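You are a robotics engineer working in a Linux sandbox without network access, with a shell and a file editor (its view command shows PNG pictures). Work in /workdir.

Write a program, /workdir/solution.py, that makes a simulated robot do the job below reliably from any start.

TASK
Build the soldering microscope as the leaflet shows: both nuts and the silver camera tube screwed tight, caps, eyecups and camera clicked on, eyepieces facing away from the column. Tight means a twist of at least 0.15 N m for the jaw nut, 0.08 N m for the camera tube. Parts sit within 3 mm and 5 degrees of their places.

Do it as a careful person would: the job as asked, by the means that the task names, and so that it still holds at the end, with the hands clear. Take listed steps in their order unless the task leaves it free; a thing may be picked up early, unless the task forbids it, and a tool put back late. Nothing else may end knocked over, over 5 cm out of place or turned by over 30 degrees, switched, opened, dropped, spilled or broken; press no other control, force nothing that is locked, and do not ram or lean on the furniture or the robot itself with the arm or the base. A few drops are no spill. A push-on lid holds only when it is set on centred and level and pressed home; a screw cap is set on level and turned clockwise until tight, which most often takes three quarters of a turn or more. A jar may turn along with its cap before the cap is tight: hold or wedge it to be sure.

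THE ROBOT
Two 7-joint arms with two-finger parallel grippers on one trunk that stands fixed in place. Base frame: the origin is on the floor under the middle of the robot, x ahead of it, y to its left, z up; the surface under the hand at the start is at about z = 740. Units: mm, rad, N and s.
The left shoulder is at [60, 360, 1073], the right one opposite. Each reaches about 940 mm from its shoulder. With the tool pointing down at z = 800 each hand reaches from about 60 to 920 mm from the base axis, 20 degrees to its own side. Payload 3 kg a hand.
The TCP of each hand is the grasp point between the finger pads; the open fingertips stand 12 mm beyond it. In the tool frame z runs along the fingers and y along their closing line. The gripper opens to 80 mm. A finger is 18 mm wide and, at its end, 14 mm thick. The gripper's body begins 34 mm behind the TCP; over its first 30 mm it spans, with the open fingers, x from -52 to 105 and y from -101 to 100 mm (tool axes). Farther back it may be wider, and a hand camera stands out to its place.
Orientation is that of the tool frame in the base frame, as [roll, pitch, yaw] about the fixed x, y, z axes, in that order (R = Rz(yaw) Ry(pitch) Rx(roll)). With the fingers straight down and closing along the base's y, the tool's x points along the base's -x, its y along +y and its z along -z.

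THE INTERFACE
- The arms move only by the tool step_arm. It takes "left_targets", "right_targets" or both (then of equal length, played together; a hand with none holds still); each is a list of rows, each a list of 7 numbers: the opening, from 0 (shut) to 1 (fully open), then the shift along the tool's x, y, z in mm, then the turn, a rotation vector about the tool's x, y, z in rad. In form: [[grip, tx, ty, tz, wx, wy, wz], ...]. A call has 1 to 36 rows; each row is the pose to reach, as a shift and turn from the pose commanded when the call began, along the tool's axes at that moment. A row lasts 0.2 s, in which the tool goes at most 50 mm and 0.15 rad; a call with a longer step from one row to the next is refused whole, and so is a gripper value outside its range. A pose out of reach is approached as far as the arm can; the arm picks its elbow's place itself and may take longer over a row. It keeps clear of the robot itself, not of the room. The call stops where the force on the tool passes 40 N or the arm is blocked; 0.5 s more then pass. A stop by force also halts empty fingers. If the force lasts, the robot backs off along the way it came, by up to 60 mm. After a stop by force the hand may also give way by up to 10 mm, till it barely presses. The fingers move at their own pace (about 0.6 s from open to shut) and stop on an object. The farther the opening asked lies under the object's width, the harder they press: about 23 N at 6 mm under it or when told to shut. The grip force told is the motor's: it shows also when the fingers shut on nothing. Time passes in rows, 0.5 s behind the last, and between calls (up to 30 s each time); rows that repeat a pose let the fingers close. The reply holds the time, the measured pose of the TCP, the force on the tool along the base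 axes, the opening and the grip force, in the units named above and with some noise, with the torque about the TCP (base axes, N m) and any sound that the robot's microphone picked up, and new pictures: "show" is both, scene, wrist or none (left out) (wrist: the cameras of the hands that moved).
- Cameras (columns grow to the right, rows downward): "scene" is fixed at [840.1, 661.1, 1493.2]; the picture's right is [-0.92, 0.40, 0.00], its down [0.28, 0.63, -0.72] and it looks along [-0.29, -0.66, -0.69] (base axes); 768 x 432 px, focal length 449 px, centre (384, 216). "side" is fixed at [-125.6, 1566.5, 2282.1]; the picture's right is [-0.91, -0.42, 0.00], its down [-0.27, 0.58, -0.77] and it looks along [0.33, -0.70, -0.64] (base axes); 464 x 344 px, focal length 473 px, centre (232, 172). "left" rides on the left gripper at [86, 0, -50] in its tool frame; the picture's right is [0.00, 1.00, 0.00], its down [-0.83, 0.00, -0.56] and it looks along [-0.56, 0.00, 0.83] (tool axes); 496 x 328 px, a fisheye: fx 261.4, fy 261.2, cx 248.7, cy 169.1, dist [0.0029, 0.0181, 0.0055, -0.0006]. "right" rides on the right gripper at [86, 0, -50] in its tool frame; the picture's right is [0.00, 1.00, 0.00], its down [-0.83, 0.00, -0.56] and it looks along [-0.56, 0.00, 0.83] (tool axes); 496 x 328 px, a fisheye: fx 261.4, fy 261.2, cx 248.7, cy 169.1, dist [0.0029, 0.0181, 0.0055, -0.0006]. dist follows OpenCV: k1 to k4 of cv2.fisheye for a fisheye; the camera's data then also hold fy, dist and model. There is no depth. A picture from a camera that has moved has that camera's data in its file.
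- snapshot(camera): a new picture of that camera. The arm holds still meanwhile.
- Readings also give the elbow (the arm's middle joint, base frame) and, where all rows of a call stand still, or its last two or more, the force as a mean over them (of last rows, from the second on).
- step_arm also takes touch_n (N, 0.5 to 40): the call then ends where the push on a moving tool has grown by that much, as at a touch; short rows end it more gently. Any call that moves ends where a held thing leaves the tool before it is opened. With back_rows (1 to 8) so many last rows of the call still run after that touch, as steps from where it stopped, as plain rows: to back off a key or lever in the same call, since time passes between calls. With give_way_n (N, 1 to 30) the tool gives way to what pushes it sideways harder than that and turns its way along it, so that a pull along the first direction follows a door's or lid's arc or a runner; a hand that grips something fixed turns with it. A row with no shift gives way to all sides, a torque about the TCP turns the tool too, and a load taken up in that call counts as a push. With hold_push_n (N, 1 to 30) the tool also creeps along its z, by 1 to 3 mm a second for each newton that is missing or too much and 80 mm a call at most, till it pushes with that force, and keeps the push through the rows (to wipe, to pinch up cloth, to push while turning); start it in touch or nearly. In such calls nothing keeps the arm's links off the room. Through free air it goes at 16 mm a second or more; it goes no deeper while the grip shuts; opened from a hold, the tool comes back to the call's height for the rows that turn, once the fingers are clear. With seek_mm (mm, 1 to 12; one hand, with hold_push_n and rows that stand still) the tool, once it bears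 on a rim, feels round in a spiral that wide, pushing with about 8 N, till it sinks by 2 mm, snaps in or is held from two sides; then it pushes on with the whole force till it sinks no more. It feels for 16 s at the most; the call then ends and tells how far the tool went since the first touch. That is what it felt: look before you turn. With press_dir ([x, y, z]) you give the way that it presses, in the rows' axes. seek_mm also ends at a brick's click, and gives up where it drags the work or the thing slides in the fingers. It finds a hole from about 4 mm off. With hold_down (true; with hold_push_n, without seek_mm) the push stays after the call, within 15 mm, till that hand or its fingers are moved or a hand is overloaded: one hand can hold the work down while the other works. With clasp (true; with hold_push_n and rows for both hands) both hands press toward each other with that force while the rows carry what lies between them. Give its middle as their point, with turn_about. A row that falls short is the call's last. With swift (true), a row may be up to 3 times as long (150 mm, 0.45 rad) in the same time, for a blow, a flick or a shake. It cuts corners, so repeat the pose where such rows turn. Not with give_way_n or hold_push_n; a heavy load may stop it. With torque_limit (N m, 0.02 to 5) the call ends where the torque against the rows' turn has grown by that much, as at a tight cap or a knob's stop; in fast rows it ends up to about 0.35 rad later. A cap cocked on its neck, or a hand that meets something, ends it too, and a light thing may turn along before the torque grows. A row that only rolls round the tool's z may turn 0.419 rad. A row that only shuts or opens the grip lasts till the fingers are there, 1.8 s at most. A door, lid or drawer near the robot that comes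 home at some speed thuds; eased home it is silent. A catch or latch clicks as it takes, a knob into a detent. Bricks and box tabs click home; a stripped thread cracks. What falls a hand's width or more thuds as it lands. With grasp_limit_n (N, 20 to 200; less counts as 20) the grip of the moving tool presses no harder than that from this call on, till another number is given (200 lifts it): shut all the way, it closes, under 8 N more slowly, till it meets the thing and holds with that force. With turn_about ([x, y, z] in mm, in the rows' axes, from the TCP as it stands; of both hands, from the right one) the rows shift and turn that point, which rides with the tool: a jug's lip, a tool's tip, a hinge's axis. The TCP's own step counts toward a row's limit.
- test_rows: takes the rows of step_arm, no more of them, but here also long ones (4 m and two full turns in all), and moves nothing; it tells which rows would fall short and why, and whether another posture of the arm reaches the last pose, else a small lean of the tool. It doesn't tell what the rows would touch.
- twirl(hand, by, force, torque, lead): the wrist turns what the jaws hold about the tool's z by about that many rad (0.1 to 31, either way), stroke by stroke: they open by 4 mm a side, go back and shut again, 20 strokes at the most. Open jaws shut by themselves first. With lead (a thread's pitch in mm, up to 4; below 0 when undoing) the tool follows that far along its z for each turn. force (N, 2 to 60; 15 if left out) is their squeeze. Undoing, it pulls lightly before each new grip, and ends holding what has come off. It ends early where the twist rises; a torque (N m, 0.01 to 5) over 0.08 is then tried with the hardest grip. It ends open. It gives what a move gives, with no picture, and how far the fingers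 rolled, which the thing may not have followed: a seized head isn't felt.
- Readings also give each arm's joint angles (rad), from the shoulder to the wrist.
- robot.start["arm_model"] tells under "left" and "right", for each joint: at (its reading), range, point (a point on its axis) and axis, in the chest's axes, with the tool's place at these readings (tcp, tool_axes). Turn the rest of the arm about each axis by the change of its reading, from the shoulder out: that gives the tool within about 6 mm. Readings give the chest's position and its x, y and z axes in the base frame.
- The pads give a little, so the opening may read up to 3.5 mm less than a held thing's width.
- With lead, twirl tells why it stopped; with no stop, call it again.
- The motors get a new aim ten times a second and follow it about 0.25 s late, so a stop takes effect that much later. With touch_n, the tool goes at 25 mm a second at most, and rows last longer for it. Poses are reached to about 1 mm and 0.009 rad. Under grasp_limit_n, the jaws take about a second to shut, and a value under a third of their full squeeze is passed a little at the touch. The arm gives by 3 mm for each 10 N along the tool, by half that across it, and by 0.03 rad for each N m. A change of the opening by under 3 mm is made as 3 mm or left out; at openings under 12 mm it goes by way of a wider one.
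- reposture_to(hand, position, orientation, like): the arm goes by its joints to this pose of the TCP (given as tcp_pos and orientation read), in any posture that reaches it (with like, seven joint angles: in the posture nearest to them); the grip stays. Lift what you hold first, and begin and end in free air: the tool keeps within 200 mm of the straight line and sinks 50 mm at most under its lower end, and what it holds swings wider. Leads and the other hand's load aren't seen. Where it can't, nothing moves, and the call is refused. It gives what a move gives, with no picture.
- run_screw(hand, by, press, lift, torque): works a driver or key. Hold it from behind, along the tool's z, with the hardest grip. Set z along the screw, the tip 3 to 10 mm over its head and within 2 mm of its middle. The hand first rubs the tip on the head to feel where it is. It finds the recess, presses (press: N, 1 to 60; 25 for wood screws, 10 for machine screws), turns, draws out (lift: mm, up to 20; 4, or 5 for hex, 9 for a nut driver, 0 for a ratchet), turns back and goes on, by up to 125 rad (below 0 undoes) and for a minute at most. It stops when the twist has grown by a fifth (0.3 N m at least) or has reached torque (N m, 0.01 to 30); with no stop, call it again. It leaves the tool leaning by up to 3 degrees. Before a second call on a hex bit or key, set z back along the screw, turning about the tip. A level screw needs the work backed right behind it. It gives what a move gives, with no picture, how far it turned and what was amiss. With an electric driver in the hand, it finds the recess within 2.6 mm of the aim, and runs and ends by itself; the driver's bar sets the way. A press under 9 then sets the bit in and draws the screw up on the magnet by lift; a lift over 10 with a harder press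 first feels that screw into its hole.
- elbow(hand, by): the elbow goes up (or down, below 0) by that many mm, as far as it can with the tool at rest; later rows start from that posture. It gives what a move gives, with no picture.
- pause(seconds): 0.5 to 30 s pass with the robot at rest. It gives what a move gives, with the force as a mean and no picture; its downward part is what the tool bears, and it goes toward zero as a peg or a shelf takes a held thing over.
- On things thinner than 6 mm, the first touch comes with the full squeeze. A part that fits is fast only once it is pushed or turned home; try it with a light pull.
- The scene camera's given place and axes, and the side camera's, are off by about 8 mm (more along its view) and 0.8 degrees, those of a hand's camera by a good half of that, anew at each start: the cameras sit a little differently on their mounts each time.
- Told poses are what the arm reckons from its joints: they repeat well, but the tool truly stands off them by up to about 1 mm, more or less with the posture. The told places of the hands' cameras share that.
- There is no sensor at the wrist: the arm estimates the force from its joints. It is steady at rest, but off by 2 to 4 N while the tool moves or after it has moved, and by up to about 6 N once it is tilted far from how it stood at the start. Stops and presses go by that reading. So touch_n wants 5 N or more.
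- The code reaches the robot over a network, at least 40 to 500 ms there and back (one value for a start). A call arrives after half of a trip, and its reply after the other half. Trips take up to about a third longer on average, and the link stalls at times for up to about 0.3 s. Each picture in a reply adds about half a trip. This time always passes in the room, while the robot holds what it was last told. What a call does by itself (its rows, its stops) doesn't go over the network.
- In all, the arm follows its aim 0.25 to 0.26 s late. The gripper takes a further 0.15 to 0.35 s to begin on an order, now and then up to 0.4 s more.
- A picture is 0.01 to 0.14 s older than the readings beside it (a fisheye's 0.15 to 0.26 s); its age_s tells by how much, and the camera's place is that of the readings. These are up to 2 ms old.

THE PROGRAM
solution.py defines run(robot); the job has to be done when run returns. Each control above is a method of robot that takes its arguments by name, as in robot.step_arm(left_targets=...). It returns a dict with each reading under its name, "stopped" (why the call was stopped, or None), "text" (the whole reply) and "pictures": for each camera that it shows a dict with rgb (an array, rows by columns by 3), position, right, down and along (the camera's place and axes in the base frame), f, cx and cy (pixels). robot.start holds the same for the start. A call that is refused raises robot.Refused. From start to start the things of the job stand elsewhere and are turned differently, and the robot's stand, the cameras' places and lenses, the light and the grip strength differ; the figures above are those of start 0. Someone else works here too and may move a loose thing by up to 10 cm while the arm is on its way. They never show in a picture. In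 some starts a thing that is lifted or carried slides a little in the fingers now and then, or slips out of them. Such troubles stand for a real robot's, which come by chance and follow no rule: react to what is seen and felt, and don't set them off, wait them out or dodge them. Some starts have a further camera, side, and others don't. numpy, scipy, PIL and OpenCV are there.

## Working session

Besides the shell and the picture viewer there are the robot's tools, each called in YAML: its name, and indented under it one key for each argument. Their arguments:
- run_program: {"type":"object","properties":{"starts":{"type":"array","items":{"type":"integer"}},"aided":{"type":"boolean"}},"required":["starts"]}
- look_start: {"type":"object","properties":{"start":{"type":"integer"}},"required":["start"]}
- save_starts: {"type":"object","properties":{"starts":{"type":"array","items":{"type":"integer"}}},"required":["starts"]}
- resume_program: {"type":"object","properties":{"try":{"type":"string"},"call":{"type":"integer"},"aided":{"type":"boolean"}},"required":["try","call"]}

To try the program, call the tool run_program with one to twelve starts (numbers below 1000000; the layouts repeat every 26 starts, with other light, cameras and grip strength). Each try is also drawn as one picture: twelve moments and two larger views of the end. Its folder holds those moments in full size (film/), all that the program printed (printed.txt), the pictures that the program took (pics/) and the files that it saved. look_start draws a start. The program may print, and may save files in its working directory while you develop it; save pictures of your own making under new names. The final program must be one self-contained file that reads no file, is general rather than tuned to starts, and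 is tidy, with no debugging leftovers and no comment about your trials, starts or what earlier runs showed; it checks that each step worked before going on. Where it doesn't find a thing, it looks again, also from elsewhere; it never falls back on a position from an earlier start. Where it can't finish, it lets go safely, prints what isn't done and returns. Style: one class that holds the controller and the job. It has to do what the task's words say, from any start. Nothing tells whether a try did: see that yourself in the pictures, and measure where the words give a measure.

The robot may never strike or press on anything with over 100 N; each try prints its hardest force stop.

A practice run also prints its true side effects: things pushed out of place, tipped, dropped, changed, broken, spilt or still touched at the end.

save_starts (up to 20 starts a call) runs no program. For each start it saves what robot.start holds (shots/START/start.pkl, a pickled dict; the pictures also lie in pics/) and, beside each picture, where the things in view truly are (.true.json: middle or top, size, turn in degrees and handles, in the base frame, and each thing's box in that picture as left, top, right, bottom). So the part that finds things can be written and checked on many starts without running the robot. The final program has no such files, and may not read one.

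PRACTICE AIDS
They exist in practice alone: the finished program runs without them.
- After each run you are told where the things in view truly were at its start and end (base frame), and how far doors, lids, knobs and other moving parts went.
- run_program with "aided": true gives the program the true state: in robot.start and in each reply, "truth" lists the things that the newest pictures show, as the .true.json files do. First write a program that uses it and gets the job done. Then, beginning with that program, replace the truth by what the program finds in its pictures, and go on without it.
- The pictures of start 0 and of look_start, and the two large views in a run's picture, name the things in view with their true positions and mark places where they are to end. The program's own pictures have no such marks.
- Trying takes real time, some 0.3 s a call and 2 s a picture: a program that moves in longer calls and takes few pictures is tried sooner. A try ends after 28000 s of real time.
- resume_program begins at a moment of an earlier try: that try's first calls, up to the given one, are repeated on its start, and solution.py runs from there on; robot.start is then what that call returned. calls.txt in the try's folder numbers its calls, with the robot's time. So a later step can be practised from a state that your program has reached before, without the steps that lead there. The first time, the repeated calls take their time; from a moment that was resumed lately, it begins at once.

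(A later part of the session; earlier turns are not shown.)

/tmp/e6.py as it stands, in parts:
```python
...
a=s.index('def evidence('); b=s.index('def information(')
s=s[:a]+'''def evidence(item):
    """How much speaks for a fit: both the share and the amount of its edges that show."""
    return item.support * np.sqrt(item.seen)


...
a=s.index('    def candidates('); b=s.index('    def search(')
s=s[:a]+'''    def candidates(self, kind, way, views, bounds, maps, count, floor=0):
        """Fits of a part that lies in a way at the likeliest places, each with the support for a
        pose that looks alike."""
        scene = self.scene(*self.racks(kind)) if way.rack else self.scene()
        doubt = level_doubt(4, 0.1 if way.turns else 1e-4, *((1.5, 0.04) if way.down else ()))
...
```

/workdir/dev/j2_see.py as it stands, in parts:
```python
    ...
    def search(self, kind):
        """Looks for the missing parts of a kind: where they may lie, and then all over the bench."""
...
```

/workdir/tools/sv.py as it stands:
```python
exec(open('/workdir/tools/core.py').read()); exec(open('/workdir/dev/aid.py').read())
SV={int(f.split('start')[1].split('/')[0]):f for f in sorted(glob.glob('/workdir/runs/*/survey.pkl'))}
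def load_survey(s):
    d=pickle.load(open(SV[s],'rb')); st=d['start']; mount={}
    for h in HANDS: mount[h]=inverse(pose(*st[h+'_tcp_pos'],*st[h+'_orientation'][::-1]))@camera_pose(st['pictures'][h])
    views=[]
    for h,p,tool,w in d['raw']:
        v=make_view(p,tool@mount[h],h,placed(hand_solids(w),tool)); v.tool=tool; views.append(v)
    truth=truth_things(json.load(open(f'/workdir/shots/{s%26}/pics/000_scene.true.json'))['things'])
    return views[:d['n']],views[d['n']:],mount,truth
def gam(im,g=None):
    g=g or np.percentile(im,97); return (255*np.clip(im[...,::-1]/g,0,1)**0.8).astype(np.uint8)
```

View /workdir/runs/052_start171/film.png

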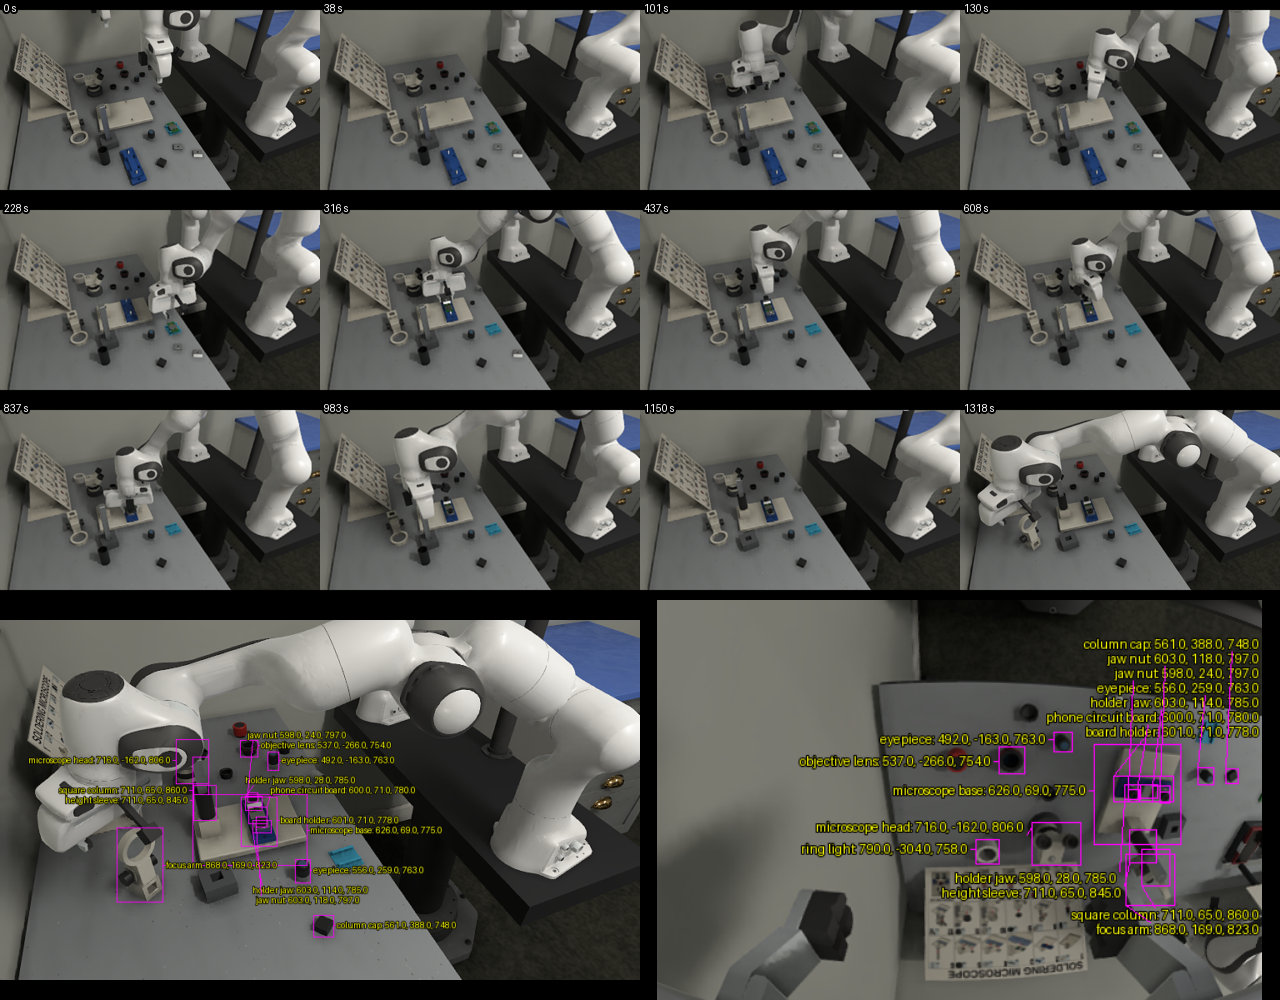

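```bash
cd /workdir && awk '/#493 step/{p=1} p' runs/052_start171/trace.txt | cut -c1-260 | head -70; grep -h "pick arm \[" runs/04[0-9]_*/trace.txt runs/052*/trace.txt | grep '^\*' | sed 's/.*\] \(left\|right\)/\1/' | awk '{$NF="";$(NF-1)="";print}' | sort | uniq -c | sort -rn
```

```text
  #493 step_ l ['show'] p=[870.9 200.6 785.5] F=[-0.4  0.2  0.4] Tz=0.21 w=78.6 g=0.0 t=1275.8 
  [143] pick arm sup 0.42 seen 346 move [-0.2   0.09  0.13 -0.   -0.   -0.05]
  [144] pick arm sup 0.45 seen 769 move [ 0.12 -0.04 -0.06 -0.   -0.    0.04]
  #494 step_ l ['touch_n'] p=[871.7 200.2 760.7] F=[-0.6 -0.2  0.1] Tz=0.19 w=78.6 g=0.0 t=1278.2 
  #495 step_ l [] p=[871.6 200.3 760.5] F=[-2.3 -0.9  3.4] Tz=0.21 w=68.6 g=26.5 t=1280.0 
  #496 step_ l [] p=[871.5 199.9 775.7] F=[ 0.1 -1.2 -2.1] Tz=-0.16 w=68.6 g=26.5 t=1281.5 
  #497 step_ l [] p=[871.1 200.8 831. ] F=[-0.1  0.6 -0.5] Tz=-0.04 w=67.8 g=27.5 t=1282.9 
  #498 step_ l ['show'] p=[871.1 200.8 831. ] F=[-0.1  0.8 -0.4] Tz=-0.01 w=67.8 g=27.7 t=1284.4 
  [145] centre_camera arm sup 0.04 seen 249 move [ 0.1  -0.19 -0.39  0.    0.04  0.  ]
  [146] gauge arm sup 0.04 seen 250 move [-0.02 -0.06 -0.06  0.    0.01 -0.  ]
  [147] gauge arm sup 0.13 seen 219 move [-3.09 -0.04 -4.84 -0.21 -7.15  0.01]
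  [148] gauge arm sup 0.11 seen 237 move [  0.23  -0.09  -4.29   0.01 -13.64  -0.03]
* ASIDE arm [666. 380.]
  #499 repos l [] p=[ 821.9  210.1 1080.3] F=[-0.6 -0.6 -2.7] Tz=0.01 w=67.4 g=27.7 t=1290.0 
  #500 repos l [] p=[591.3 456.5 900.1] F=[-0.5  0.1 -4.3] Tz=0.18 w=67.4 g=27.3 t=1293.1 
  #501 repos l [] p=[596.1 458.3 876.2] F=[ 0.3 -0.5 -1.8] Tz=0.08 w=67.6 g=26.5 t=1294.6 stops so far: 1, the hardest at 40 N | stopped (left hand): the force on the tool passed its limit at 40 N (the readings are from after the stop); the commanded pose is n
* TROUBLE the left arm was stopped: stopped (left hand): the force on the tool passed its limit at 40 N (the readings are from after the stop); the commanded pose is now the measured one
* ASIDE arm [899.  98.]
  #502 repos l [] p=[ 596.2  459.6 1079.5] F=[-0.8 -0.6 -3.1] Tz=-0.09 w=67.4 g=27.2 t=1296.9 stops so far: 1, the hardest at 40 N
  #503 repos l [] p=[ 821.6  210.1 1080.2] F=[-0.2  1.5 -3.3] Tz=0.06 w=67.4 g=26.5 t=1299.8 stops so far: 1, the hardest at 40 N
  #504 repos l [] p=[875.2 201.2 872.9] F=[-0.6  0.7  4.7] Tz=0.08 w=67.6 g=26.9 t=1301.9 stops so far: 2, the hardest at 54 N | stopped (left hand): the force on the tool passed its limit at 54 N (the readings are from after the stop); the commanded pose is n
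* TROUBLE in recover: the left arm was stopped: stopped (left hand): the force on the tool passed its limit at 54 N (the readings are from after the stop); the commanded pose is now the measured one
* ASIDE arm [899.  98.]
  #505 repos l [] p=[876.8 201.6 873.6] F=[0.3 0.4 4.7] Tz=0.06 w=67.6 g=27.5 t=1303.3 stops so far: 3, the hardest at 55 N | stopped (left hand): the force on the tool passed its limit at 55 N (the readings are from after the stop); the commanded pose is now 
* TROUBLE in recover: the left arm was stopped: stopped (left hand): the force on the tool passed its limit at 55 N (the readings are from after the stop); the commanded pose is now the measured one
* ASIDE arm [899.  98.]
  #506 repos l [] p=[878.  200.6 873.3] F=[-0.5  1.9  6.2] Tz=0.02 w=67.6 g=26.9 t=1304.7 stops so far: 4, the hardest at 56 N | stopped (left hand): the force on the tool passed its limit at 56 N (the readings are from after the stop); the commanded pose is n
* TROUBLE in recover: the left arm was stopped: stopped (left hand): the force on the tool passed its limit at 56 N (the readings are from after the stop); the commanded pose is now the measured one
== before rest call 506 clock 1304.7 cpu 184
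* ASIDE arm [899.  98.]
  #507 repos l [] p=[878.2 201.8 873.4] F=[-0.5  1.5  7.1] Tz=0.14 w=67.6 g=27.1 t=1306.1 stops so far: 5, the hardest at 58 N | stopped (left hand): the force on the tool passed its limit at 58 N (the readings are from after the stop); the commanded pose is n
* TROUBLE in recover: the left arm was stopped: stopped (left hand): the force on the tool passed its limit at 58 N (the readings are from after the stop); the commanded pose is now the measured one
* ASIDE arm [899.  98.]
  #508 repos l [] p=[878.9 201.6 873.5] F=[-0.3 -0.4  5.7] Tz=0.05 w=67.6 g=27.4 t=1307.5 stops so far: 6, the hardest at 58 N | stopped (left hand): the force on the tool passed its limit at 46 N (the readings are from after the stop); the commanded pose is n
* TROUBLE in recover: the left arm was stopped: stopped (left hand): the force on the tool passed its limit at 46 N (the readings are from after the stop); the commanded pose is now the measured one
* ASIDE arm [899.  98.]
  #509 repos l [] p=[879.2 202.  873.4] F=[ 0.2 -1.2  5.9] Tz=0.01 w=67.6 g=27.7 t=1308.9 stops so far: 7, the hardest at 58 N | stopped (left hand): the force on the tool passed its limit at 44 N (the readings are from after the stop); the commanded pose is n
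* TROUBLE in recover: the left arm was stopped: stopped (left hand): the force on the tool passed its limit at 44 N (the readings are from after the stop); the commanded pose is now the measured one
* ASIDE arm [899.  98.]
  #510 repos l [] p=[879.1 201.6 873.4] F=[-0.6 -0.6  6.2] Tz=0.06 w=67.6 g=26.8 t=1310.2 stops so far: 8, the hardest at 58 N | stopped (left hand): the force on the tool passed its limit at 46 N (the readings are from after the stop); the commanded pose is n
* TROUBLE in recover: the left arm was stopped: stopped (left hand): the force on the tool passed its limit at 46 N (the readings are from after the stop); the commanded pose is now the measured one
* ASIDE arm [899.  98.]
  #511 repos l [] p=[878.9 202.7 873.5] F=[0.1 1.7 7.3] Tz=-0.02 w=67.6 g=27.0 t=1311.6 stops so far: 9, the hardest at 59 N | stopped (left hand): the force on the tool passed its limit at 59 N (the readings are from after the stop); the commanded pose is now
* TROUBLE in recover: the left arm was stopped: stopped (left hand): the force on the tool passed its limit at 59 N (the readings are from after the stop); the commanded pose is now the measured one
* ASIDE arm [899.  98.]
  #512 repos l [] p=[880.3 202.9 873.5] F=[0.1 0.6 7.3] Tz=0.13 w=67.6 g=26.8 t=1313.0 stops so far: 10, the hardest at 59 N | stopped (left hand): the force on the tool passed its limit at 56 N (the readings are from after the stop); the commanded pose is now
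* TROUBLE in recover: the left arm was stopped: stopped (left hand): the force on the tool passed its limit at 56 N (the readings are from after the stop); the commanded pose is now the measured one
  #513 step_ l ['touch_n'] p=[880.3 203.2 873.6] F=[1.3 0.5 5.4] Tz=0.08 w=67.4 g=27.0 t=1314.5 stops so far: 10, the hardest at 59 N | stopped in row 3 (left hand): touch
  #514 step_ l [] p=[880.4 203.  873.6] F=[1.2 0.3 6.9] Tz=0.09 w=79.4 g=0.1 t=1316.7 stops so far: 10, the hardest at 59 N
  #515 step_ l [] p=[879.2 202.8 942.3] F=[-1.  -0.2  0.1] Tz=0.05 w=79.4 g=0.0 t=1318.0 stops so far: 10, the hardest at 59 N
== before end call 515 clock 1318.0 cpu 184
     43 left 0 [ 0. 0. 53.] 0.0  
      7 left -15 [ 0. 0. 53.] 0.0  
      6 left -15 [-66. 0. 15.5] 0.0  
      5 left 30 [-66. 0. 16.54] 0.0  
      2 left 15 [ 0. 0. 53.] 0.0  
      2 left -30 [ 0. 0. 53.] 0.0  
      1 left 45 [-66. 0. 16.56] 0.0  
      1 left 0 [-38.69 -34.2 37.14] 0.0  
      1 left 0 [-106.38 1.39 20.43] 0.0  
```

```bash
cd /workdir && for f in $(grep -l "pick arm .* \[-66" runs/04[0-9]_*/trace.txt runs/052*/trace.txt); do awk -v f=$f '/^\* pick arm .*\[-66/{p=1;l=$0} p&&/ g=[12][0-9]\./{print f, l, $0; p=0}' $f | sed 's/F=.*w=/w=/' | cut -c1-200; done; echo; cat tools/mc.py; echo; cat tools/mock.py; echo; awk '/#38[0-9] |#39[0-9] |#40[0-3] /{p=1} /#404 /{p=0} p' runs/052_start183/trace.txt | cut -c1-200
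```

```text
runs/040_start136/trace.txt * pick arm [558. 365. 740.] left -15 [-66.    0.   15.5] 0.0 1.2 0.3   #574 step_ l [] p=[559.5 364.5 794.2] w=39.9 g=25.0 t=1400.0 
runs/041_start140/trace.txt * pick arm [730.43 197.97 739.75] left -15 [-66.    0.   15.5] 0.0 1.1 0.3   #483 step_ l [] p=[729.2 263.6 756.1] w=31.8 g=29.9 t=999.3 
runs/041_start145/trace.txt * pick arm [847.76  43.76 739.59] left 30 [-66.     0.    16.54] 0.0 4.4 0.6   #873 step_ r [] p=[ 515.6   48.  1052.5] w=30.0 g=27.5 t=1758.3 
runs/041_start146/trace.txt * pick arm [690.27 352.84 740.2 ] left 30 [-66.     0.    16.54] 0.0 1.0 0.4   #870 step_ r [] p=[ 482.6  -23.  1053.7] w=26.8 g=24.3 t=1809.5 stops so far: 2, the hardest 
runs/049_start160/trace.txt * pick arm [734.33 271.28 739.85] left -15 [-66.    0.   15.5] 0.0 1.2 0.3   #492 step_ l [] p=[760.6 330.7 755.4] w=32.0 g=28.4 t=1085.4 
runs/049_start162/trace.txt * pick arm [568. 365. 740.] left -15 [-66.    0.   15.5] 0.0 1.2 0.3   #705 step_ l [] p=[ 638.4  -58.4 1020.9] w=26.4 g=20.2 t=1448.6 
runs/049_start166/trace.txt * pick arm [730.05 197.62 739.63] left -15 [-66.    0.   15.5] 0.0 1.2 0.3   #642 step_ l [] p=[728.9 263.5 756. ] w=31.9 g=27.2 t=1374.9 
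runs/052_start170/trace.txt * pick arm [870.73 329.48 739.67] left -15 [-66.    0.   15.5] 0.0 1.1 0.3   #485 step_ l [] p=[813.  361.2 755. ] w=31.8 g=25.1 t=1070.8 
runs/052_start171/trace.txt * pick arm [848.01  42.56 739.58] left 30 [-66.     0.    16.54] 0.0 4.6 0.6   #448 step_ l [] p=[841.2 108.3 757.2] w=35.6 g=26.7 t=1098.0 
runs/052_start171/trace.txt * pick arm [847.35  41.45 739.63] left 45 [-66.     0.    16.56] 0.0 4.4 1.0   #495 step_ l [] p=[871.6 200.3 760.5] w=68.6 g=26.5 t=1280.0 
runs/052_start172/trace.txt * pick arm [689.84 352.67 740.04] left 30 [-66.     0.    16.54] 0.0 1.1 0.4   #694 step_ r [] p=[ 586.3  -45.3 1021. ] w=26.5 g=20.7 t=1526.8 

import sys
exec(open('/workdir/tools/mock.py').read())
RUNS=sorted(os.path.dirname(f) for f in glob.glob('/workdir/runs/039_*/ck_second_cup.pkl')+glob.glob('/workdir/runs/040_*/ck_second_cup.pkl'))
def case(seed):
    rng=np.random.default_rng(seed); run=RUNS[rng.integers(len(RUNS))]; st=STEPS[1+rng.integers(len(STEPS)-1)]
    b=from_ck(f'{run}/ck_{st.name.replace(" ","_")}.pkl'); t=b.loose(st.kind)[0]
    ways=FALLS[st.kind][0]+([] if KIT[st.kind].rack else [None]); down=ways[rng.integers(len(ways))]; w=lie(st.kind,down); sc=b.scene(t)[1:]
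    p0,p1=t.T[:2,3].copy(),b.built[st.support].T[:2,3]; u=rng.random(); mode='pick' if u<.4 else 'way' if u<.8 else 'seat'
    for k in range(400):
        p=p0+rng.normal(0,20+k/4,2) if mode=='pick' else p0+rng.random()*(p1-p0)+rng.normal(0,40,2) if mode=='way' else p1+rng.normal(0,80,2)
        t.T=pose(*p,740,rng.uniform(0,7))@w.rest
        if distances(sc,surface_points(solids_of(t),10)).min()>0.5 and b.bounds[0]+15<p[0]<860: break
        t.T=shifted(t.T,20*UP)
        if distances(sc,surface_points(solids_of(t),10)).min()>-0.7 and (abs(apply(inverse(b.built['base'].T),np.r_[p,740])[:2])<[105,70]).all(): mode+='^'; break
    t.down=down; t.lift=None
    return b,t,st,f"{seed} {run[-3:]} {st.kind} {'U' if down is None else 'F' if down==FOOT else 'T' if down==TOP else str(down).replace(' ','')} {mode} {t.T[:2,3].round().astype(int)}"
def solve(b,t,st):
    log=[]
    def carry(p):
        log.append(('H' if p.meeting else 'A')+f"{'' if p.thing is t else '('+p.thing.kind+')'}{p.take.hand[0]}{p.take.grip.tilt/DEG:.0f}/{p.put.grip.tilt/DEG:.0f}:{p.cost:.1f}")
        x=p.thing
        if x.down and (p.put.T[2,2]<0.9): x.T=p.put.T; log[-1]='S'+log[-1][1:]
        elif x.down: x.T=p.put.T if x.kind in('head','board') else pose(*p.put.T[:2,3],740,heading(p.put.T))@lie(x.kind,FOOT if KIT[x.kind].rack else None).rest; x.down=FOOT if x.kind=='column' or (x.kind in('head','board') and p.put.T[2,3]<743) else None
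        else: x.T=p.put.T
    def turn(askew=0):
        h=b.built['head']; b.move(h,h.T@pose(yaw=b.head_error(askew))@inverse(h.T)); log.append(f'turn{askew}')
    b.carry,b.account_for_parts,b.turn_head=carry,lambda:None,turn
    for other in b.loose(st.kind):
        if other is not t and t.down is None: other.kind_=other.kind; other.support=other
    for k in range(2):
        try: p=b.prepare(st); log.append(f'ok{p.cost:.1f}'); break
        except RuntimeError as e: log.append('FAIL' if k else 'again')
    return ' '.join(log)
if __name__=='__main__' and sys.argv[0].endswith('mc.py'):
    seeds=range(*map(int,sys.argv[1].split(':'))) if ':' in sys.argv[1] else map(int,sys.argv[1:])
    for seed in seeds:
        b,t,st,label=case(seed); t0=time.process_time()
        print(label,'->',solve(b,t,st),f'{time.process_time()-t0:.0f}s',flush=True)

exec(open('/workdir/tools/sv.py').read())
exec(compile(''.join(open(f).read() for f in sorted(glob.glob('/workdir/dev/j[0-9]_*.py'))),'jobs','exec'))
MicroscopeBuilder.note=lambda *a:None
def mock(s):
    f=f'/tmp/mock{s}.pkl'
    if s not in SV:
        return from_ck(sorted(f for k in (s,s+26,s+52,s+78) for f in glob.glob(f'/workdir/runs/*_start{k}/ck_holder.pkl')+glob.glob(f'/workdir/runs/*_start{k}/ck_make_room.pkl'))[-1])
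    d=pickle.load(open(SV[s],'rb')); b=MicroscopeBuilder(SimpleNamespace(start=d['start'],Refused=KeyError))
    if os.path.exists(f):
        b.things,b.built,b.room,b.bounds,b.mount,b.hints=pickle.load(open(f,'rb'))
    else:
        V,C,m,tr=load_survey(s); b.overview=lambda stray=0:list(V)
        def lf(h,*a):
            k=[i for i,v in enumerate(C) if v.hand==h]
            if not k: return []
            v=C.pop(k[0]); v.T=v.tool@b.mount[h]; return [v]
        b.look_from=lf
        t0=time.time(); b.survey(); print('survey',s,round(time.time()-t0),{k:np.round(b.hints[k])[:,:2].tolist() if b.hints[k] else [] for k in KIT if b.missing(k)})
        for t in b.things:
            ts=[u for u in tr if u.kind==t.kind]
            if ts:
                u=min(ts,key=lambda u:np.linalg.norm(u.T[:3,3]-t.T[:3,3])); e=np.linalg.norm(u.T[:2,3]-t.T[:2,3]); n=KIT[t.kind].turns if t.kind in KIT else 0
                a=wrap(heading(t.T)-heading(u.T),2*PI/n)/DEG if n else 0
                if e>2.5 or abs(a)>3: print('   off',t.kind,round(e,1),round(a))
        for u in tr:
            if u.kind in KIT and b.missing(u.kind) and all(np.linalg.norm(u.T[:2,3]-t.T[:2,3])>15 for t in b.things): b.add(u.kind,u.T)
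        if b.missing('tube'):
            it=max(b.candidates('tube',V,b.bounds,{}),key=lambda i:i.support-1*(s==4 and i.T[0,3]<845)); b.add('tube',it.T@KIT['tube'].rest)
        pickle.dump((b.things,b.built,b.room,b.bounds,b.mount,b.hints),open(f,'wb'))
    for h in HANDS: park_mock(b,h)
    return b
def from_ck(path,parked=True):
    b=MicroscopeBuilder.__new__(MicroscopeBuilder); d,_=pickle.load(open(path,'rb')); vars(b).update(d); b.now=d.get('now',{}); b.chance=np.random.default_rng(0); b.lost=d.get('lost',set())
    for t in b.things: t.down=getattr(t,'down',None); t.found_at=getattr(t,'found_at',t.T[:3,3])
    if parked:
        for h in HANDS: park_mock(b,h)
    return b
def park_mock(b,h):
    T=parking_pose(b.arms[h]); b.now[h+'_joint angles']=b.arms[h].at; b.now[h+'_joint angles']=b.posture(h,T,BENCH)[1]; b.now[h+'_grip_width']=50
    b.now[h+'_tcp_pos']=T[:3,3]; b.now[h+'_orientation']=Rotation.from_matrix(T[:3,:3]).as_euler('xyz')

  #380 step_ r [] p=[599.  -29.4 802.6] F=[0.5 1.6 0.4] Tz=0.11 w=22.8 g=23.9 t=787.1 
  #381 step_ r [] p=[599.  -29.4 802.7] F=[0.3 1.3 0.6] Tz=0.09 w=34.0 g=0.0 t=788.9 
* stroke right 0 0.6 0.02
  #382 step_ r [] p=[599.  -30.1 802.5] F=[-0.3  0.6  2.2] Tz=-0.04 w=34.0 g=0.0 t=789.9 
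  #383 step_ r [] p=[599.1 -29.7 802.7] F=[ 0.7 -0.3  6.9] Tz=-0.09 w=23.1 g=24.0 t=791.3 
  #384 step_ r [] p=[599.2 -29.9 802.6] F=[1.4 1.5 0.6] Tz=0.32 w=23.1 g=24.5 t=794.7 
  #385 step_ r [] p=[599.1 -29.9 802.7] F=[1.5 2.1 0.4] Tz=0.2 w=33.3 g=0.0 t=796.5 
* stroke right 0 0.8 0.12
  #386 step_ r [] p=[598.7 -29.4 802.4] F=[0.6 0.4 0.5] Tz=0.03 w=33.3 g=0.0 t=797.5 
  #387 step_ r [] p=[598.7 -29.4 802.8] F=[-1.   1.1  1.6] Tz=0.0 w=23.1 g=24.0 t=798.9 
  #388 step_ r [] p=[599.  -29.7 802.7] F=[ 0.  -0.1  0.1] Tz=0.15 w=23.1 g=23.6 t=801.4 
  #389 step_ r [] p=[599.  -29.7 802.7] F=[-0.3  0.4 -0.3] Tz=0.11 w=33.3 g=0.1 t=803.0 
* stroke right 0 0.5 0.04
  #390 step_ r [] p=[599.4 -29.7 802.4] F=[-0.7 -0.6  0. ] Tz=0.05 w=33.3 g=0.0 t=804.0 
  #391 step_ r [] p=[599.4 -30.  802.5] F=[-0.9 -0.6  0.5] Tz=0.06 w=23.1 g=23.8 t=805.4 
  #392 step_ r [] p=[599.1 -30.  802.5] F=[-2.1 -0.8  1.4] Tz=0.17 w=23.5 g=24.2 t=809.1 
  #393 step_ r [] p=[599.1 -30.1 802.6] F=[-1.7  0.4  0.2] Tz=0.0 w=33.3 g=0.2 t=810.9 
* stroke right 0 0.9 0.17
  #394 step_ r [] p=[599.  -29.9 802.5] F=[-0.6 -1.8  0.1] Tz=-0.01 w=33.3 g=0.0 t=812.1 
  #395 step_ r [] p=[599.3 -30.5 802.5] F=[ 1.  -1.9  1.3] Tz=0.01 w=26.5 g=0.0 t=813.0 stops so far: 1, the hardest at 40 N | stopped in row 1 (right hand): the force on the tool passed its limit at 
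* TROUBLE the right hand stopped short: stopped in row 1 (right hand): the force on the tool passed its limit at 40 N (the readings are from after the stop); the commanded pose is now the measured one
  #396 step_ r [] p=[599.3 -30.3 802.6] F=[ 0.6 -2.2  1.4] Tz=0.02 w=33.3 g=0.0 t=814.0 stops so far: 1, the hardest at 40 N
  #397 step_ r [] p=[598.7 -29.9 817.6] F=[ 0.2 -0.9 -0.5] Tz=0.0 w=33.3 g=0.1 t=815.2 stops so far: 1, the hardest at 40 N
  #398 step_ r [] p=[597.3 -30.3 863.9] F=[-0.7 -0.2  1. ] Tz=-0.07 w=33.3 g=0.1 t=816.2 stops so far: 1, the hardest at 40 N
  #399 repos r [] p=[598.  -30.1 864.2] F=[ 0.2  1.4 -0.4] Tz=0.12 w=33.3 g=0.1 t=820.4 stops so far: 1, the hardest at 40 N
  #400 step_ r ['show'] p=[597.8 -30.  863.9] F=[ 0.2  1.4 -0.3] Tz=0.09 w=33.3 g=0.1 t=821.6 stops so far: 1, the hardest at 40 N
  #401 step_ r ['show'] p=[652.  -63.5 863.9] F=[0.  0.6 0.6] Tz=0.14 w=33.3 g=0.1 t=823.5 stops so far: 1, the hardest at 40 N
  #402 step_ r ['show'] p=[602.  -65.7 863.9] F=[1.  0.6 0.5] Tz=0.11 w=33.3 g=0.1 t=825.0 stops so far: 1, the hardest at 40 N
  #403 step_ r [] p=[599.  -30.3 863.6] F=[ 2.4 -1.   0.3] Tz=0.08 w=33.3 g=0.1 t=826.5 stops so far: 1, the hardest at 40 N
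  [88] locate_work base+holder+board+nut+jaw sup 0.46 seen 1758 move [-0.53 -0.18  0.   -0.02  0.01  0.07]
```

```bash
cd /workdir && python - <<'EOF'
import glob,re,collections,numpy as np
S=collections.defaultdict(list)
for f in sorted(glob.glob('runs/04[0-9]_*/trace.txt')+glob.glob('runs/052*/trace.txt')):
    L=open(f).read().split('\n'); i=0
    while i<len(L):
        if L[i].startswith('* pick '):
            kind=L[i].split()[2]; j=i+1
            while j<len(L) and not L[j].startswith(('* pick','* TROUBLE')) and '] gauge' not in L[j]: j+=1
            if j<len(L) and '] gauge' in L[j]:
                sup=[]
                while '] gauge' in L[j]:
                    m=re.search(r'sup ([\d.]+) seen (\d+)',L[j]); sup.append((float(m[1]),int(m[2]))); j+=1
                S[kind].append((max(sup),f[5:17],L[i][7:70]))
        i+=1
for k,v in S.items():
    v.sort(); print(k,len(v),'median',v[len(v)//2][0],'lowest',[(a[0],a[1],a[2].split('] ')[1][:9]) for a in v[:4]])
EOF
```

```text
holder 60 median (0.43, 291) lowest [((0.34, 266), '041_start143', 'left 15 ['), ((0.36, 229), '042_start155', 'left 15 ['), ((0.36, 241), '042_start152', 'left 15 ['), ((0.38, 198), '052_start175', 'left 15 [')]
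board 61 median (0.7, 158) lowest [((0.5, 145), '042_start153', 'left 0 [0'), ((0.52, 178), '049_start206', 'left 0 [0'), ((0.56, 165), '042_start148', 'left 0 [0'), ((0.58, 155), '049_start179', 'left 0 [0')]
jaw 118 median (0.59, 98) lowest [((0.31, 120), '049_start179', 'left 15 ['), ((0.34, 142), '042_start153', 'left 15 ['), ((0.36, 125), '040_start134', 'left 30 ['), ((0.38, 90), '049_start160', 'left -30 ')]
nut 119 median (0.68, 69) lowest [((0.24, 53), '040_start127', 'right 0 ['), ((0.35, 81), '042_start159', 'left 0 [ '), ((0.36, 63), '052_start170', 'left 15 ['), ((0.38, 56), '052_start172', 'left 0 [ ')]
column 63 median (0.54, 63) lowest [((0.3, 29), '040_start134', 'left -30 '), ((0.39, 46), '040_start136', 'left -15 '), ((0.42, 15), '041_start141', 'left 45 ['), ((0.43, 41), '041_start145', 'left 0 [ ')]
sleeve 71 median (0.65, 112) lowest [((0.45, 107), '040_start135', 'left 70 ['), ((0.5, 97), '041_start138', 'left 70 ['), ((0.5, 112), '052_start182', 'left 70 ['), ((0.53, 103), '040_start132', 'right 70 ')]
arm 62 median (0.45, 554) lowest [((0.12, 282), '049_start167', 'left 0 [-'), ((0.13, 219), '052_start171', 'left 0 [-'), ((0.31, 335), '052_start170', 'left -15 '), ((0.31, 355), '049_start166', 'left -15 ')]
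cap 64 median (0.57, 96) lowest [((0.27, 104), '052_start178', 'left 0 [ '), ((0.27, 132), '042_start152', 'left 0 [ '), ((0.36, 71), '042_start153', 'left 0 [ '), ((0.4, 91), '042_start155', 'left -15 ')]
ring 58 median (0.34, 234) lowest [((0.25, 215), '040_start151', 'right 0 ['), ((0.25, 251), '041_start145', 'right 0 ['), ((0.26, 206), '049_start160', 'right 0 ['), ((0.26, 237), '042_start158', 'right 30 ')]
lens 55 median (0.45, 279) lowest [((0.33, 291), '052_start170', 'right -15'), ((0.36, 257), '052_start178', 'right 0 ['), ((0.37, 265), '041_start138', 'right 0 ['), ((0.38, 295), '041_start145', 'right 0 [')]
head 55 median (0.35, 609) lowest [((0.28, 590), '042_start153', 'right 0 ['), ((0.28, 597), '052_start183', 'right 0 ['), ((0.29, 569), '052_start175', 'right 0 ['), ((0.3, 501), '040_start131', 'right 0 [')]
tube 56 median (0.56, 93) lowest [((0.35, 91), '052_start176', 'right -75'), ((0.45, 74), '049_start164', 'right -60'), ((0.45, 107), '049_start181', 'left 75 ['), ((0.46, 91), '042_start150', 'right -75')]
camera 56 median (0.54, 163) lowest [((0.4, 181), '042_start153', 'right 0 ['), ((0.42, 156), '042_start152', 'left 0 [ '), ((0.42, 167), '049_start181', 'right 0 ['), ((0.44, 137), '041_start139', 'right 0 [')]
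eyepiece 115 median (0.45, 129) lowest [((0.29, 172), '052_start170', 'right 0 ['), ((0.3, 142), '052_start182', 'left 0 [ '), ((0.34, 139), '042_start152', 'left 0 [ '), ((0.35, 117), '052_start173', 'right 0 [')]
cup 103 median (0.46, 175) lowest [((0.32, 164), '040_start151', 'right 0 ['), ((0.33, 192), '052_start170', 'right 0 ['), ((0.34, 157), '041_start138', 'right 0 ['), ((0.34, 182), '049_start163', 'right -15')]
```

```bash
cd /workdir && for r in 041_start145 041_start146 052_start172 049_start167; do echo == $r; awk '/^\* pick arm/{p=1;n=0} p{print; if(++n>17) p=0}' runs/$r/trace.txt | grep -v "repos\|pick arm sup" | cut -c1-150; done
```

```text
== 041_start145
* pick arm [847.76  43.76 739.59] left 30 [-66.     0.    16.54] 0.0 4.4 0.6
  #499 step_ l ['show'] p=[840.6 109.1 826.4] F=[ 2.4 -1.1 -2.2] Tz=-0.34 w=41.7 g=0.0 t=1031.8 
  #500 step_ l ['show'] p=[839.6 108.7 781.5] F=[ 0.6 -0.8 -2.5] Tz=-0.33 w=41.7 g=0.1 t=1033.4 
  #501 step_ l ['touch_n'] p=[840.3 108.9 756.3] F=[ 0.8 -0.4 -2.2] Tz=-0.09 w=41.7 g=0.0 t=1035.6 
  #502 step_ l [] p=[840.3 109.  756.4] F=[ 1.4 -0.7 -2.4] Tz=-0.04 w=32.0 g=30.9 t=1037.1 
  #503 step_ l [] p=[840.3 108.7 771.8] F=[ 0.7 -0.2 -6. ] Tz=-0.34 w=32.0 g=30.9 t=1038.4 
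  #504 step_ l [] p=[839.4 109.3 826. ] F=[ 1.2  0.  -5.5] Tz=-0.25 w=32.0 g=31.7 t=1039.6 
  #505 step_ l ['show'] p=[839.4 109.  826. ] F=[ 1.   0.  -5.7] Tz=-0.28 w=32.0 g=31.2 t=1040.9 
  [142] gauge arm sup 0.38 seen 380 move [ 0.25  0.06  0.2   0.03 -0.03  0.07] err [0.16 0.17 0.17]
  [143] gauge arm sup 0.41 seen 380 move [ 1.44  0.2   0.17  0.35 -0.75  0.  ] err [0.29 0.24 0.3 ]
  [144] gauge arm sup 0.41 seen 380 move [ 1.45  0.2   0.16  0.35 -0.76  0.  ] err [0.29 0.24 0.3 ]
== 041_start146
* pick arm [690.27 352.84 740.2 ] left 30 [-66.     0.    16.54] 0.0 1.0 0.4
  #468 step_ l ['show'] p=[732.8 302.3 826.7] F=[-1.1  0.7  0.4] Tz=-0.01 w=41.2 g=0.1 t=995.5 
  #469 step_ l ['show'] p=[732.2 302.2 781.7] F=[ 1.2 -1.1 -1.1] Tz=0.24 w=41.2 g=0.1 t=997.2 
  #470 step_ l ['touch_n'] p=[733.2 301.7 756.8] F=[ 1.1 -0.6  0.3] Tz=0.32 w=41.2 g=0.0 t=999.3 
  #471 step_ l [] p=[733.2 301.6 756.9] F=[ 1.3 -1.3  1. ] Tz=0.32 w=31.8 g=44.9 t=1000.6 
  #472 step_ l [] p=[732.8 302.  771. ] F=[ 1.2 -0.8 -4.3] Tz=0.06 w=31.8 g=44.7 t=1001.9 
  #473 step_ l [] p=[732.9 301.9 825.9] F=[ 0.7  0.1 -4. ] Tz=0.04 w=31.8 g=45.1 t=1003.0 
  #474 step_ l ['show'] p=[733.2 301.7 826.5] F=[ 0.8 -0.3 -3.4] Tz=0.1 w=31.8 g=45.3 t=1004.3 
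  [133] gauge arm sup 0.48 seen 361 move [ 0.11  0.06  0.02  0.03 -0.16 -0.2 ] err [0.16 0.17 0.17]
  [134] gauge arm sup 0.50 seen 351 move [ 0.59  0.13 -0.23  0.05 -0.6  -0.23] err [0.29 0.24 0.3 ]
  [135] gauge arm sup 0.50 seen 351 move [ 0.6   0.13 -0.23  0.05 -0.6  -0.23] err [0.29 0.24 0.3 ]
  #477 step_ l ['show'] p=[ 612.5  -43.4 1025. ] F=[-1.4 -1.1 -4.9] Tz=-0.07 w=31.8 g=44.7 t=1010.1 
== 052_start172
* pick arm [690.31 353.16 740.55] left 30 [-66.     0.    16.54] 0.0 0.9 0.4
  #484 step_ l ['show'] p=[732.2 302.6 827.3] F=[-1.2 -1.5 -0.7] Tz=0.12 w=42.1 g=0.0 t=1093.6 
  #485 step_ l ['show'] p=[732.5 301.3 782.5] F=[-1.3 -0.3  0.8] Tz=0.18 w=42.1 g=0.0 t=1095.2 
  #486 step_ l ['touch_n'] p=[732.4 301.7 757.8] F=[ 0.5 -0.2  1.5] Tz=0.33 w=42.1 g=0.1 t=1097.2 
  #487 step_ l [] p=[732.4 301.8 757.7] F=[ 0.3 -0.1  2.2] Tz=0.28 w=35.9 g=41.3 t=1098.6 
  #488 pause r ['seconds'] p=[ 330.2 -369.  1299.4] F=[ 3.7 -0.3  0.5] Tz=-0.13 w=44.1 g=0.2 t=1100.2 
* TROUBLE the arm is not in the fingers
  #489 pause r ['seconds'] p=[ 330.2 -369.  1299.4] F=[ 3.8 -0.3  0.6] Tz=-0.13 w=44.1 g=0.1 t=1101.8 
  #490 step_ l [] p=[732.3 301.7 757.7] F=[ 0.3 -0.3  1.5] Tz=0.31 w=41.7 g=0.0 t=1103.5 
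  #491 step_ l [] p=[732.9 301.6 772.9] F=[-0.4 -1.4  0.2] Tz=0.0 w=41.7 g=0.1 t=1104.7 
  #492 step_ l [] p=[732.7 301.7 827.7] F=[-0.7 -0.4 -0.7] Tz=0.06 w=41.7 g=0.0 t=1105.9 
* SEARCH ['arm'] [732. 302.]
* pick arm [689.84 352.67 740.04] left 30 [-66.     0.    16.54] 0.0 1.1 0.4
  #515 step_ l ['show'] p=[732.1 301.7 826.5] F=[-1.2 -0.2  1.6] Tz=0.01 w=41.7 g=0.0 t=1181.8 
  #516 step_ l ['show'] p=[731.9 301.8 782.4] F=[-0.8 -1.7  0.6] Tz=-0.01 w=41.7 g=0.0 t=1183.4 
  #517 step_ l ['touch_n'] p=[732.6 302.  757.9] F=[-0.1 -0.5  1.7] Tz=0.17 w=41.7 g=0.1 t=1185.3 
  #518 step_ l [] p=[732.3 301.6 757.6] F=[-0.3 -1.   1.5] Tz=0.18 w=32.0 g=41.0 t=1186.9 
  #519 step_ l [] p=[732.5 301.8 772.4] F=[-1.3 -1.9 -4.7] Tz=-0.01 w=32.0 g=40.8 t=1188.2 
  #520 step_ l [] p=[732.5 302.  826.4] F=[-1.  -0.7 -3.8] Tz=-0.03 w=32.0 g=40.7 t=1189.2 
  #521 step_ l ['show'] p=[732.7 302.2 826.5] F=[-1.6 -0.9 -3.1] Tz=-0.17 w=32.0 g=40.8 t=1190.4 
  [149] centre_camera arm sup 0.44 seen 351 move [ 1.35  0.06 -0.4  -0.01 -0.92  0.01]
  [150] gauge arm sup 0.40 seen 319 move [ 0.2   0.08  0.    0.14  0.09 -0.01]
  [151] gauge arm sup 0.43 seen 352 move [ 1.49 -0.03 -0.53  0.21 -0.89  0.23]
== 049_start167
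* pick arm [869.93 338.04 739.59] left 0 [-38.69 -34.2   37.14] 0.0 0.2 0.1
  #482 step_ l ['show'] p=[841.  380.4 846.6] F=[ 0.1 -1.4 -2.3] Tz=0.13 w=35.5 g=0.1 t=976.0 
  #483 step_ l ['show'] p=[840.4 380.5 801.7] F=[ 0.7 -1.2 -1.9] Tz=0.19 w=35.5 g=0.1 t=977.7 
  #484 step_ l ['touch_n'] p=[840.3 380.1 777.2] F=[ 0.7 -0.1 -0.1] Tz=0.22 w=35.5 g=0.0 t=979.7 
  #485 step_ l [] p=[839.9 380.2 776.9] F=[ 2.4  0.1 -1.4] Tz=0.25 w=27.4 g=30.1 t=981.1 
  #486 step_ l [] p=[840.  380.3 791.5] F=[ 1.   0.1 -3.7] Tz=0.05 w=27.4 g=30.2 t=982.4 
  #487 step_ l [] p=[839.8 380.7 846.1] F=[ 1.1 -0.9 -5.2] Tz=0.11 w=27.1 g=30.0 t=983.6 
  #488 step_ l ['show'] p=[840.1 380.7 846.2] F=[-0.2 -0.1 -6.4] Tz=0.09 w=27.3 g=30.5 t=984.9 
  [152] centre_camera arm sup 0.08 seen 281 move [-0.14 -0.52  0.03  0.    0.04 -0.  ] err [0.46 0.36 0.42]
  [153] gauge arm sup 0.09 seen 297 move [-0.02 -0.1  -0.04  0.01  0.01 -0.01] err [0.18 0.17 0.18]
  [154] gauge arm sup 0.10 seen 284 move [-3.94  0.08  4.13 -0.29 -1.83  0.04] err [0.57 0.26 0.44]
  [155] gauge arm sup 0.12 seen 282 move [-5.63  0.05  5.19  0.12 -1.65  0.16] err [0.54 0.28 0.43]
* ASIDE arm [560. 350.]
* pick arm [560.5 350.  740. ] left -15 [ 0.  0. 53.] 0.0 0.2 1.9
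  #506 step_ l ['show'] p=[560.3 350.5 862.9] F=[ 0.9 -1.7 -1.1] Tz=0.3 w=50.2 g=0.0 t=1027.4 
* TROUBLE the arm is not where it was
* SEARCH ['arm'] [560. 350.]
  #509 step_ l ['show'] p=[548.9 376.6 882.4] F=[ 1.2 -1.3 -0.9] Tz=0.18 w=50.2 g=0.1 t=1032.3 
  #511 step_ l ['show'] p=[581.9 350.3 883.6] F=[ 0.8  0.2 -1.6] Tz=0.17 w=50.2 g=0.0 t=1035.9 
  #513 step_ l ['show'] p=[504.5 352.1 872.9] F=[ 2.  -0.9 -1.6] Tz=0.24 w=50.2 g=0.0 t=1039.3 
  #515 step_ l ['show'] p=[546.  325.2 882.2] F=[-3.7 -0.9 -3.5] Tz=-0.06 w=50.2 g=0.0 t=1042.9 
  cand arm 564,321,-1:0.57/1444 592,316,-0d(0.1,0.84,-0.53):0.02/947 535,305,1d(0.1,-0.84,-0.53):0.01/1299 536,327,2d(0.1,0.84,-0.53):0.01/1467 554,21
* pick arm [564.1  321.06 739.47] left -15 [ 0.  0. 53.] 0.0 0.1 1.9
  #517 step_ l ['show'] p=[564.2 321.3 862.6] F=[-0.4  0.6 -1.7] Tz=0.28 w=50.2 g=0.0 t=1062.8 
  #518 step_ l ['show'] p=[564.4 321.2 817.3] F=[ 1.2  0.9 -2.7] Tz=0.17 w=50.2 g=0.2 t=1064.4 
  #519 step_ l ['touch_n'] p=[563.9 321.7 792.4] F=[-0.4 -0.7 -2. ] Tz=0.31 w=50.2 g=0.0 t=1066.6 
  #520 step_ l [] p=[563.9 321.6 792.4] F=[ 1.  -0.9 -0.3] Tz=0.34 w=39.9 g=29.6 t=1067.9 
  #521 step_ l [] p=[564.1 321.  806.7] F=[ 0.7  0.4 -6.8] Tz=0.17 w=39.9 g=29.6 t=1069.1 
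  #522 step_ l [] p=[563.8 321.7 862.4] F=[-0.6 -0.4 -6.9] Tz=0.16 w=39.9 g=30.2 t=1070.2 
  #523 step_ l ['show'] p=[563.9 321.6 862.3] F=[-1.2 -1.  -6.9] Tz=0.19 w=39.9 g=30.3 t=1071.5 
  [169] centre_camera arm sup 0.43 seen 539 move [ 0.03  0.02 -0.47 -0.   -0.16 -0.02] err [0.28 0.28 0.29]
  [170] gauge arm sup 0.42 seen 537 move [ 0.    0.   -0.15 -0.03 -0.02 -0.06] err [0.16 0.17 0.17]
  [171] gauge arm sup 0.43 seen 539 move [ 0.01  0.01 -0.5  -0.18 -0.12 -0.1 ] err [0.29 0.24 0.3 ]
  [172] gauge arm sup 0.43 seen 539 move [ 0.02  0.01 -0.51 -0.18 -0.12 -0.1 ] err [0.29 0.24 0.3 ]
```

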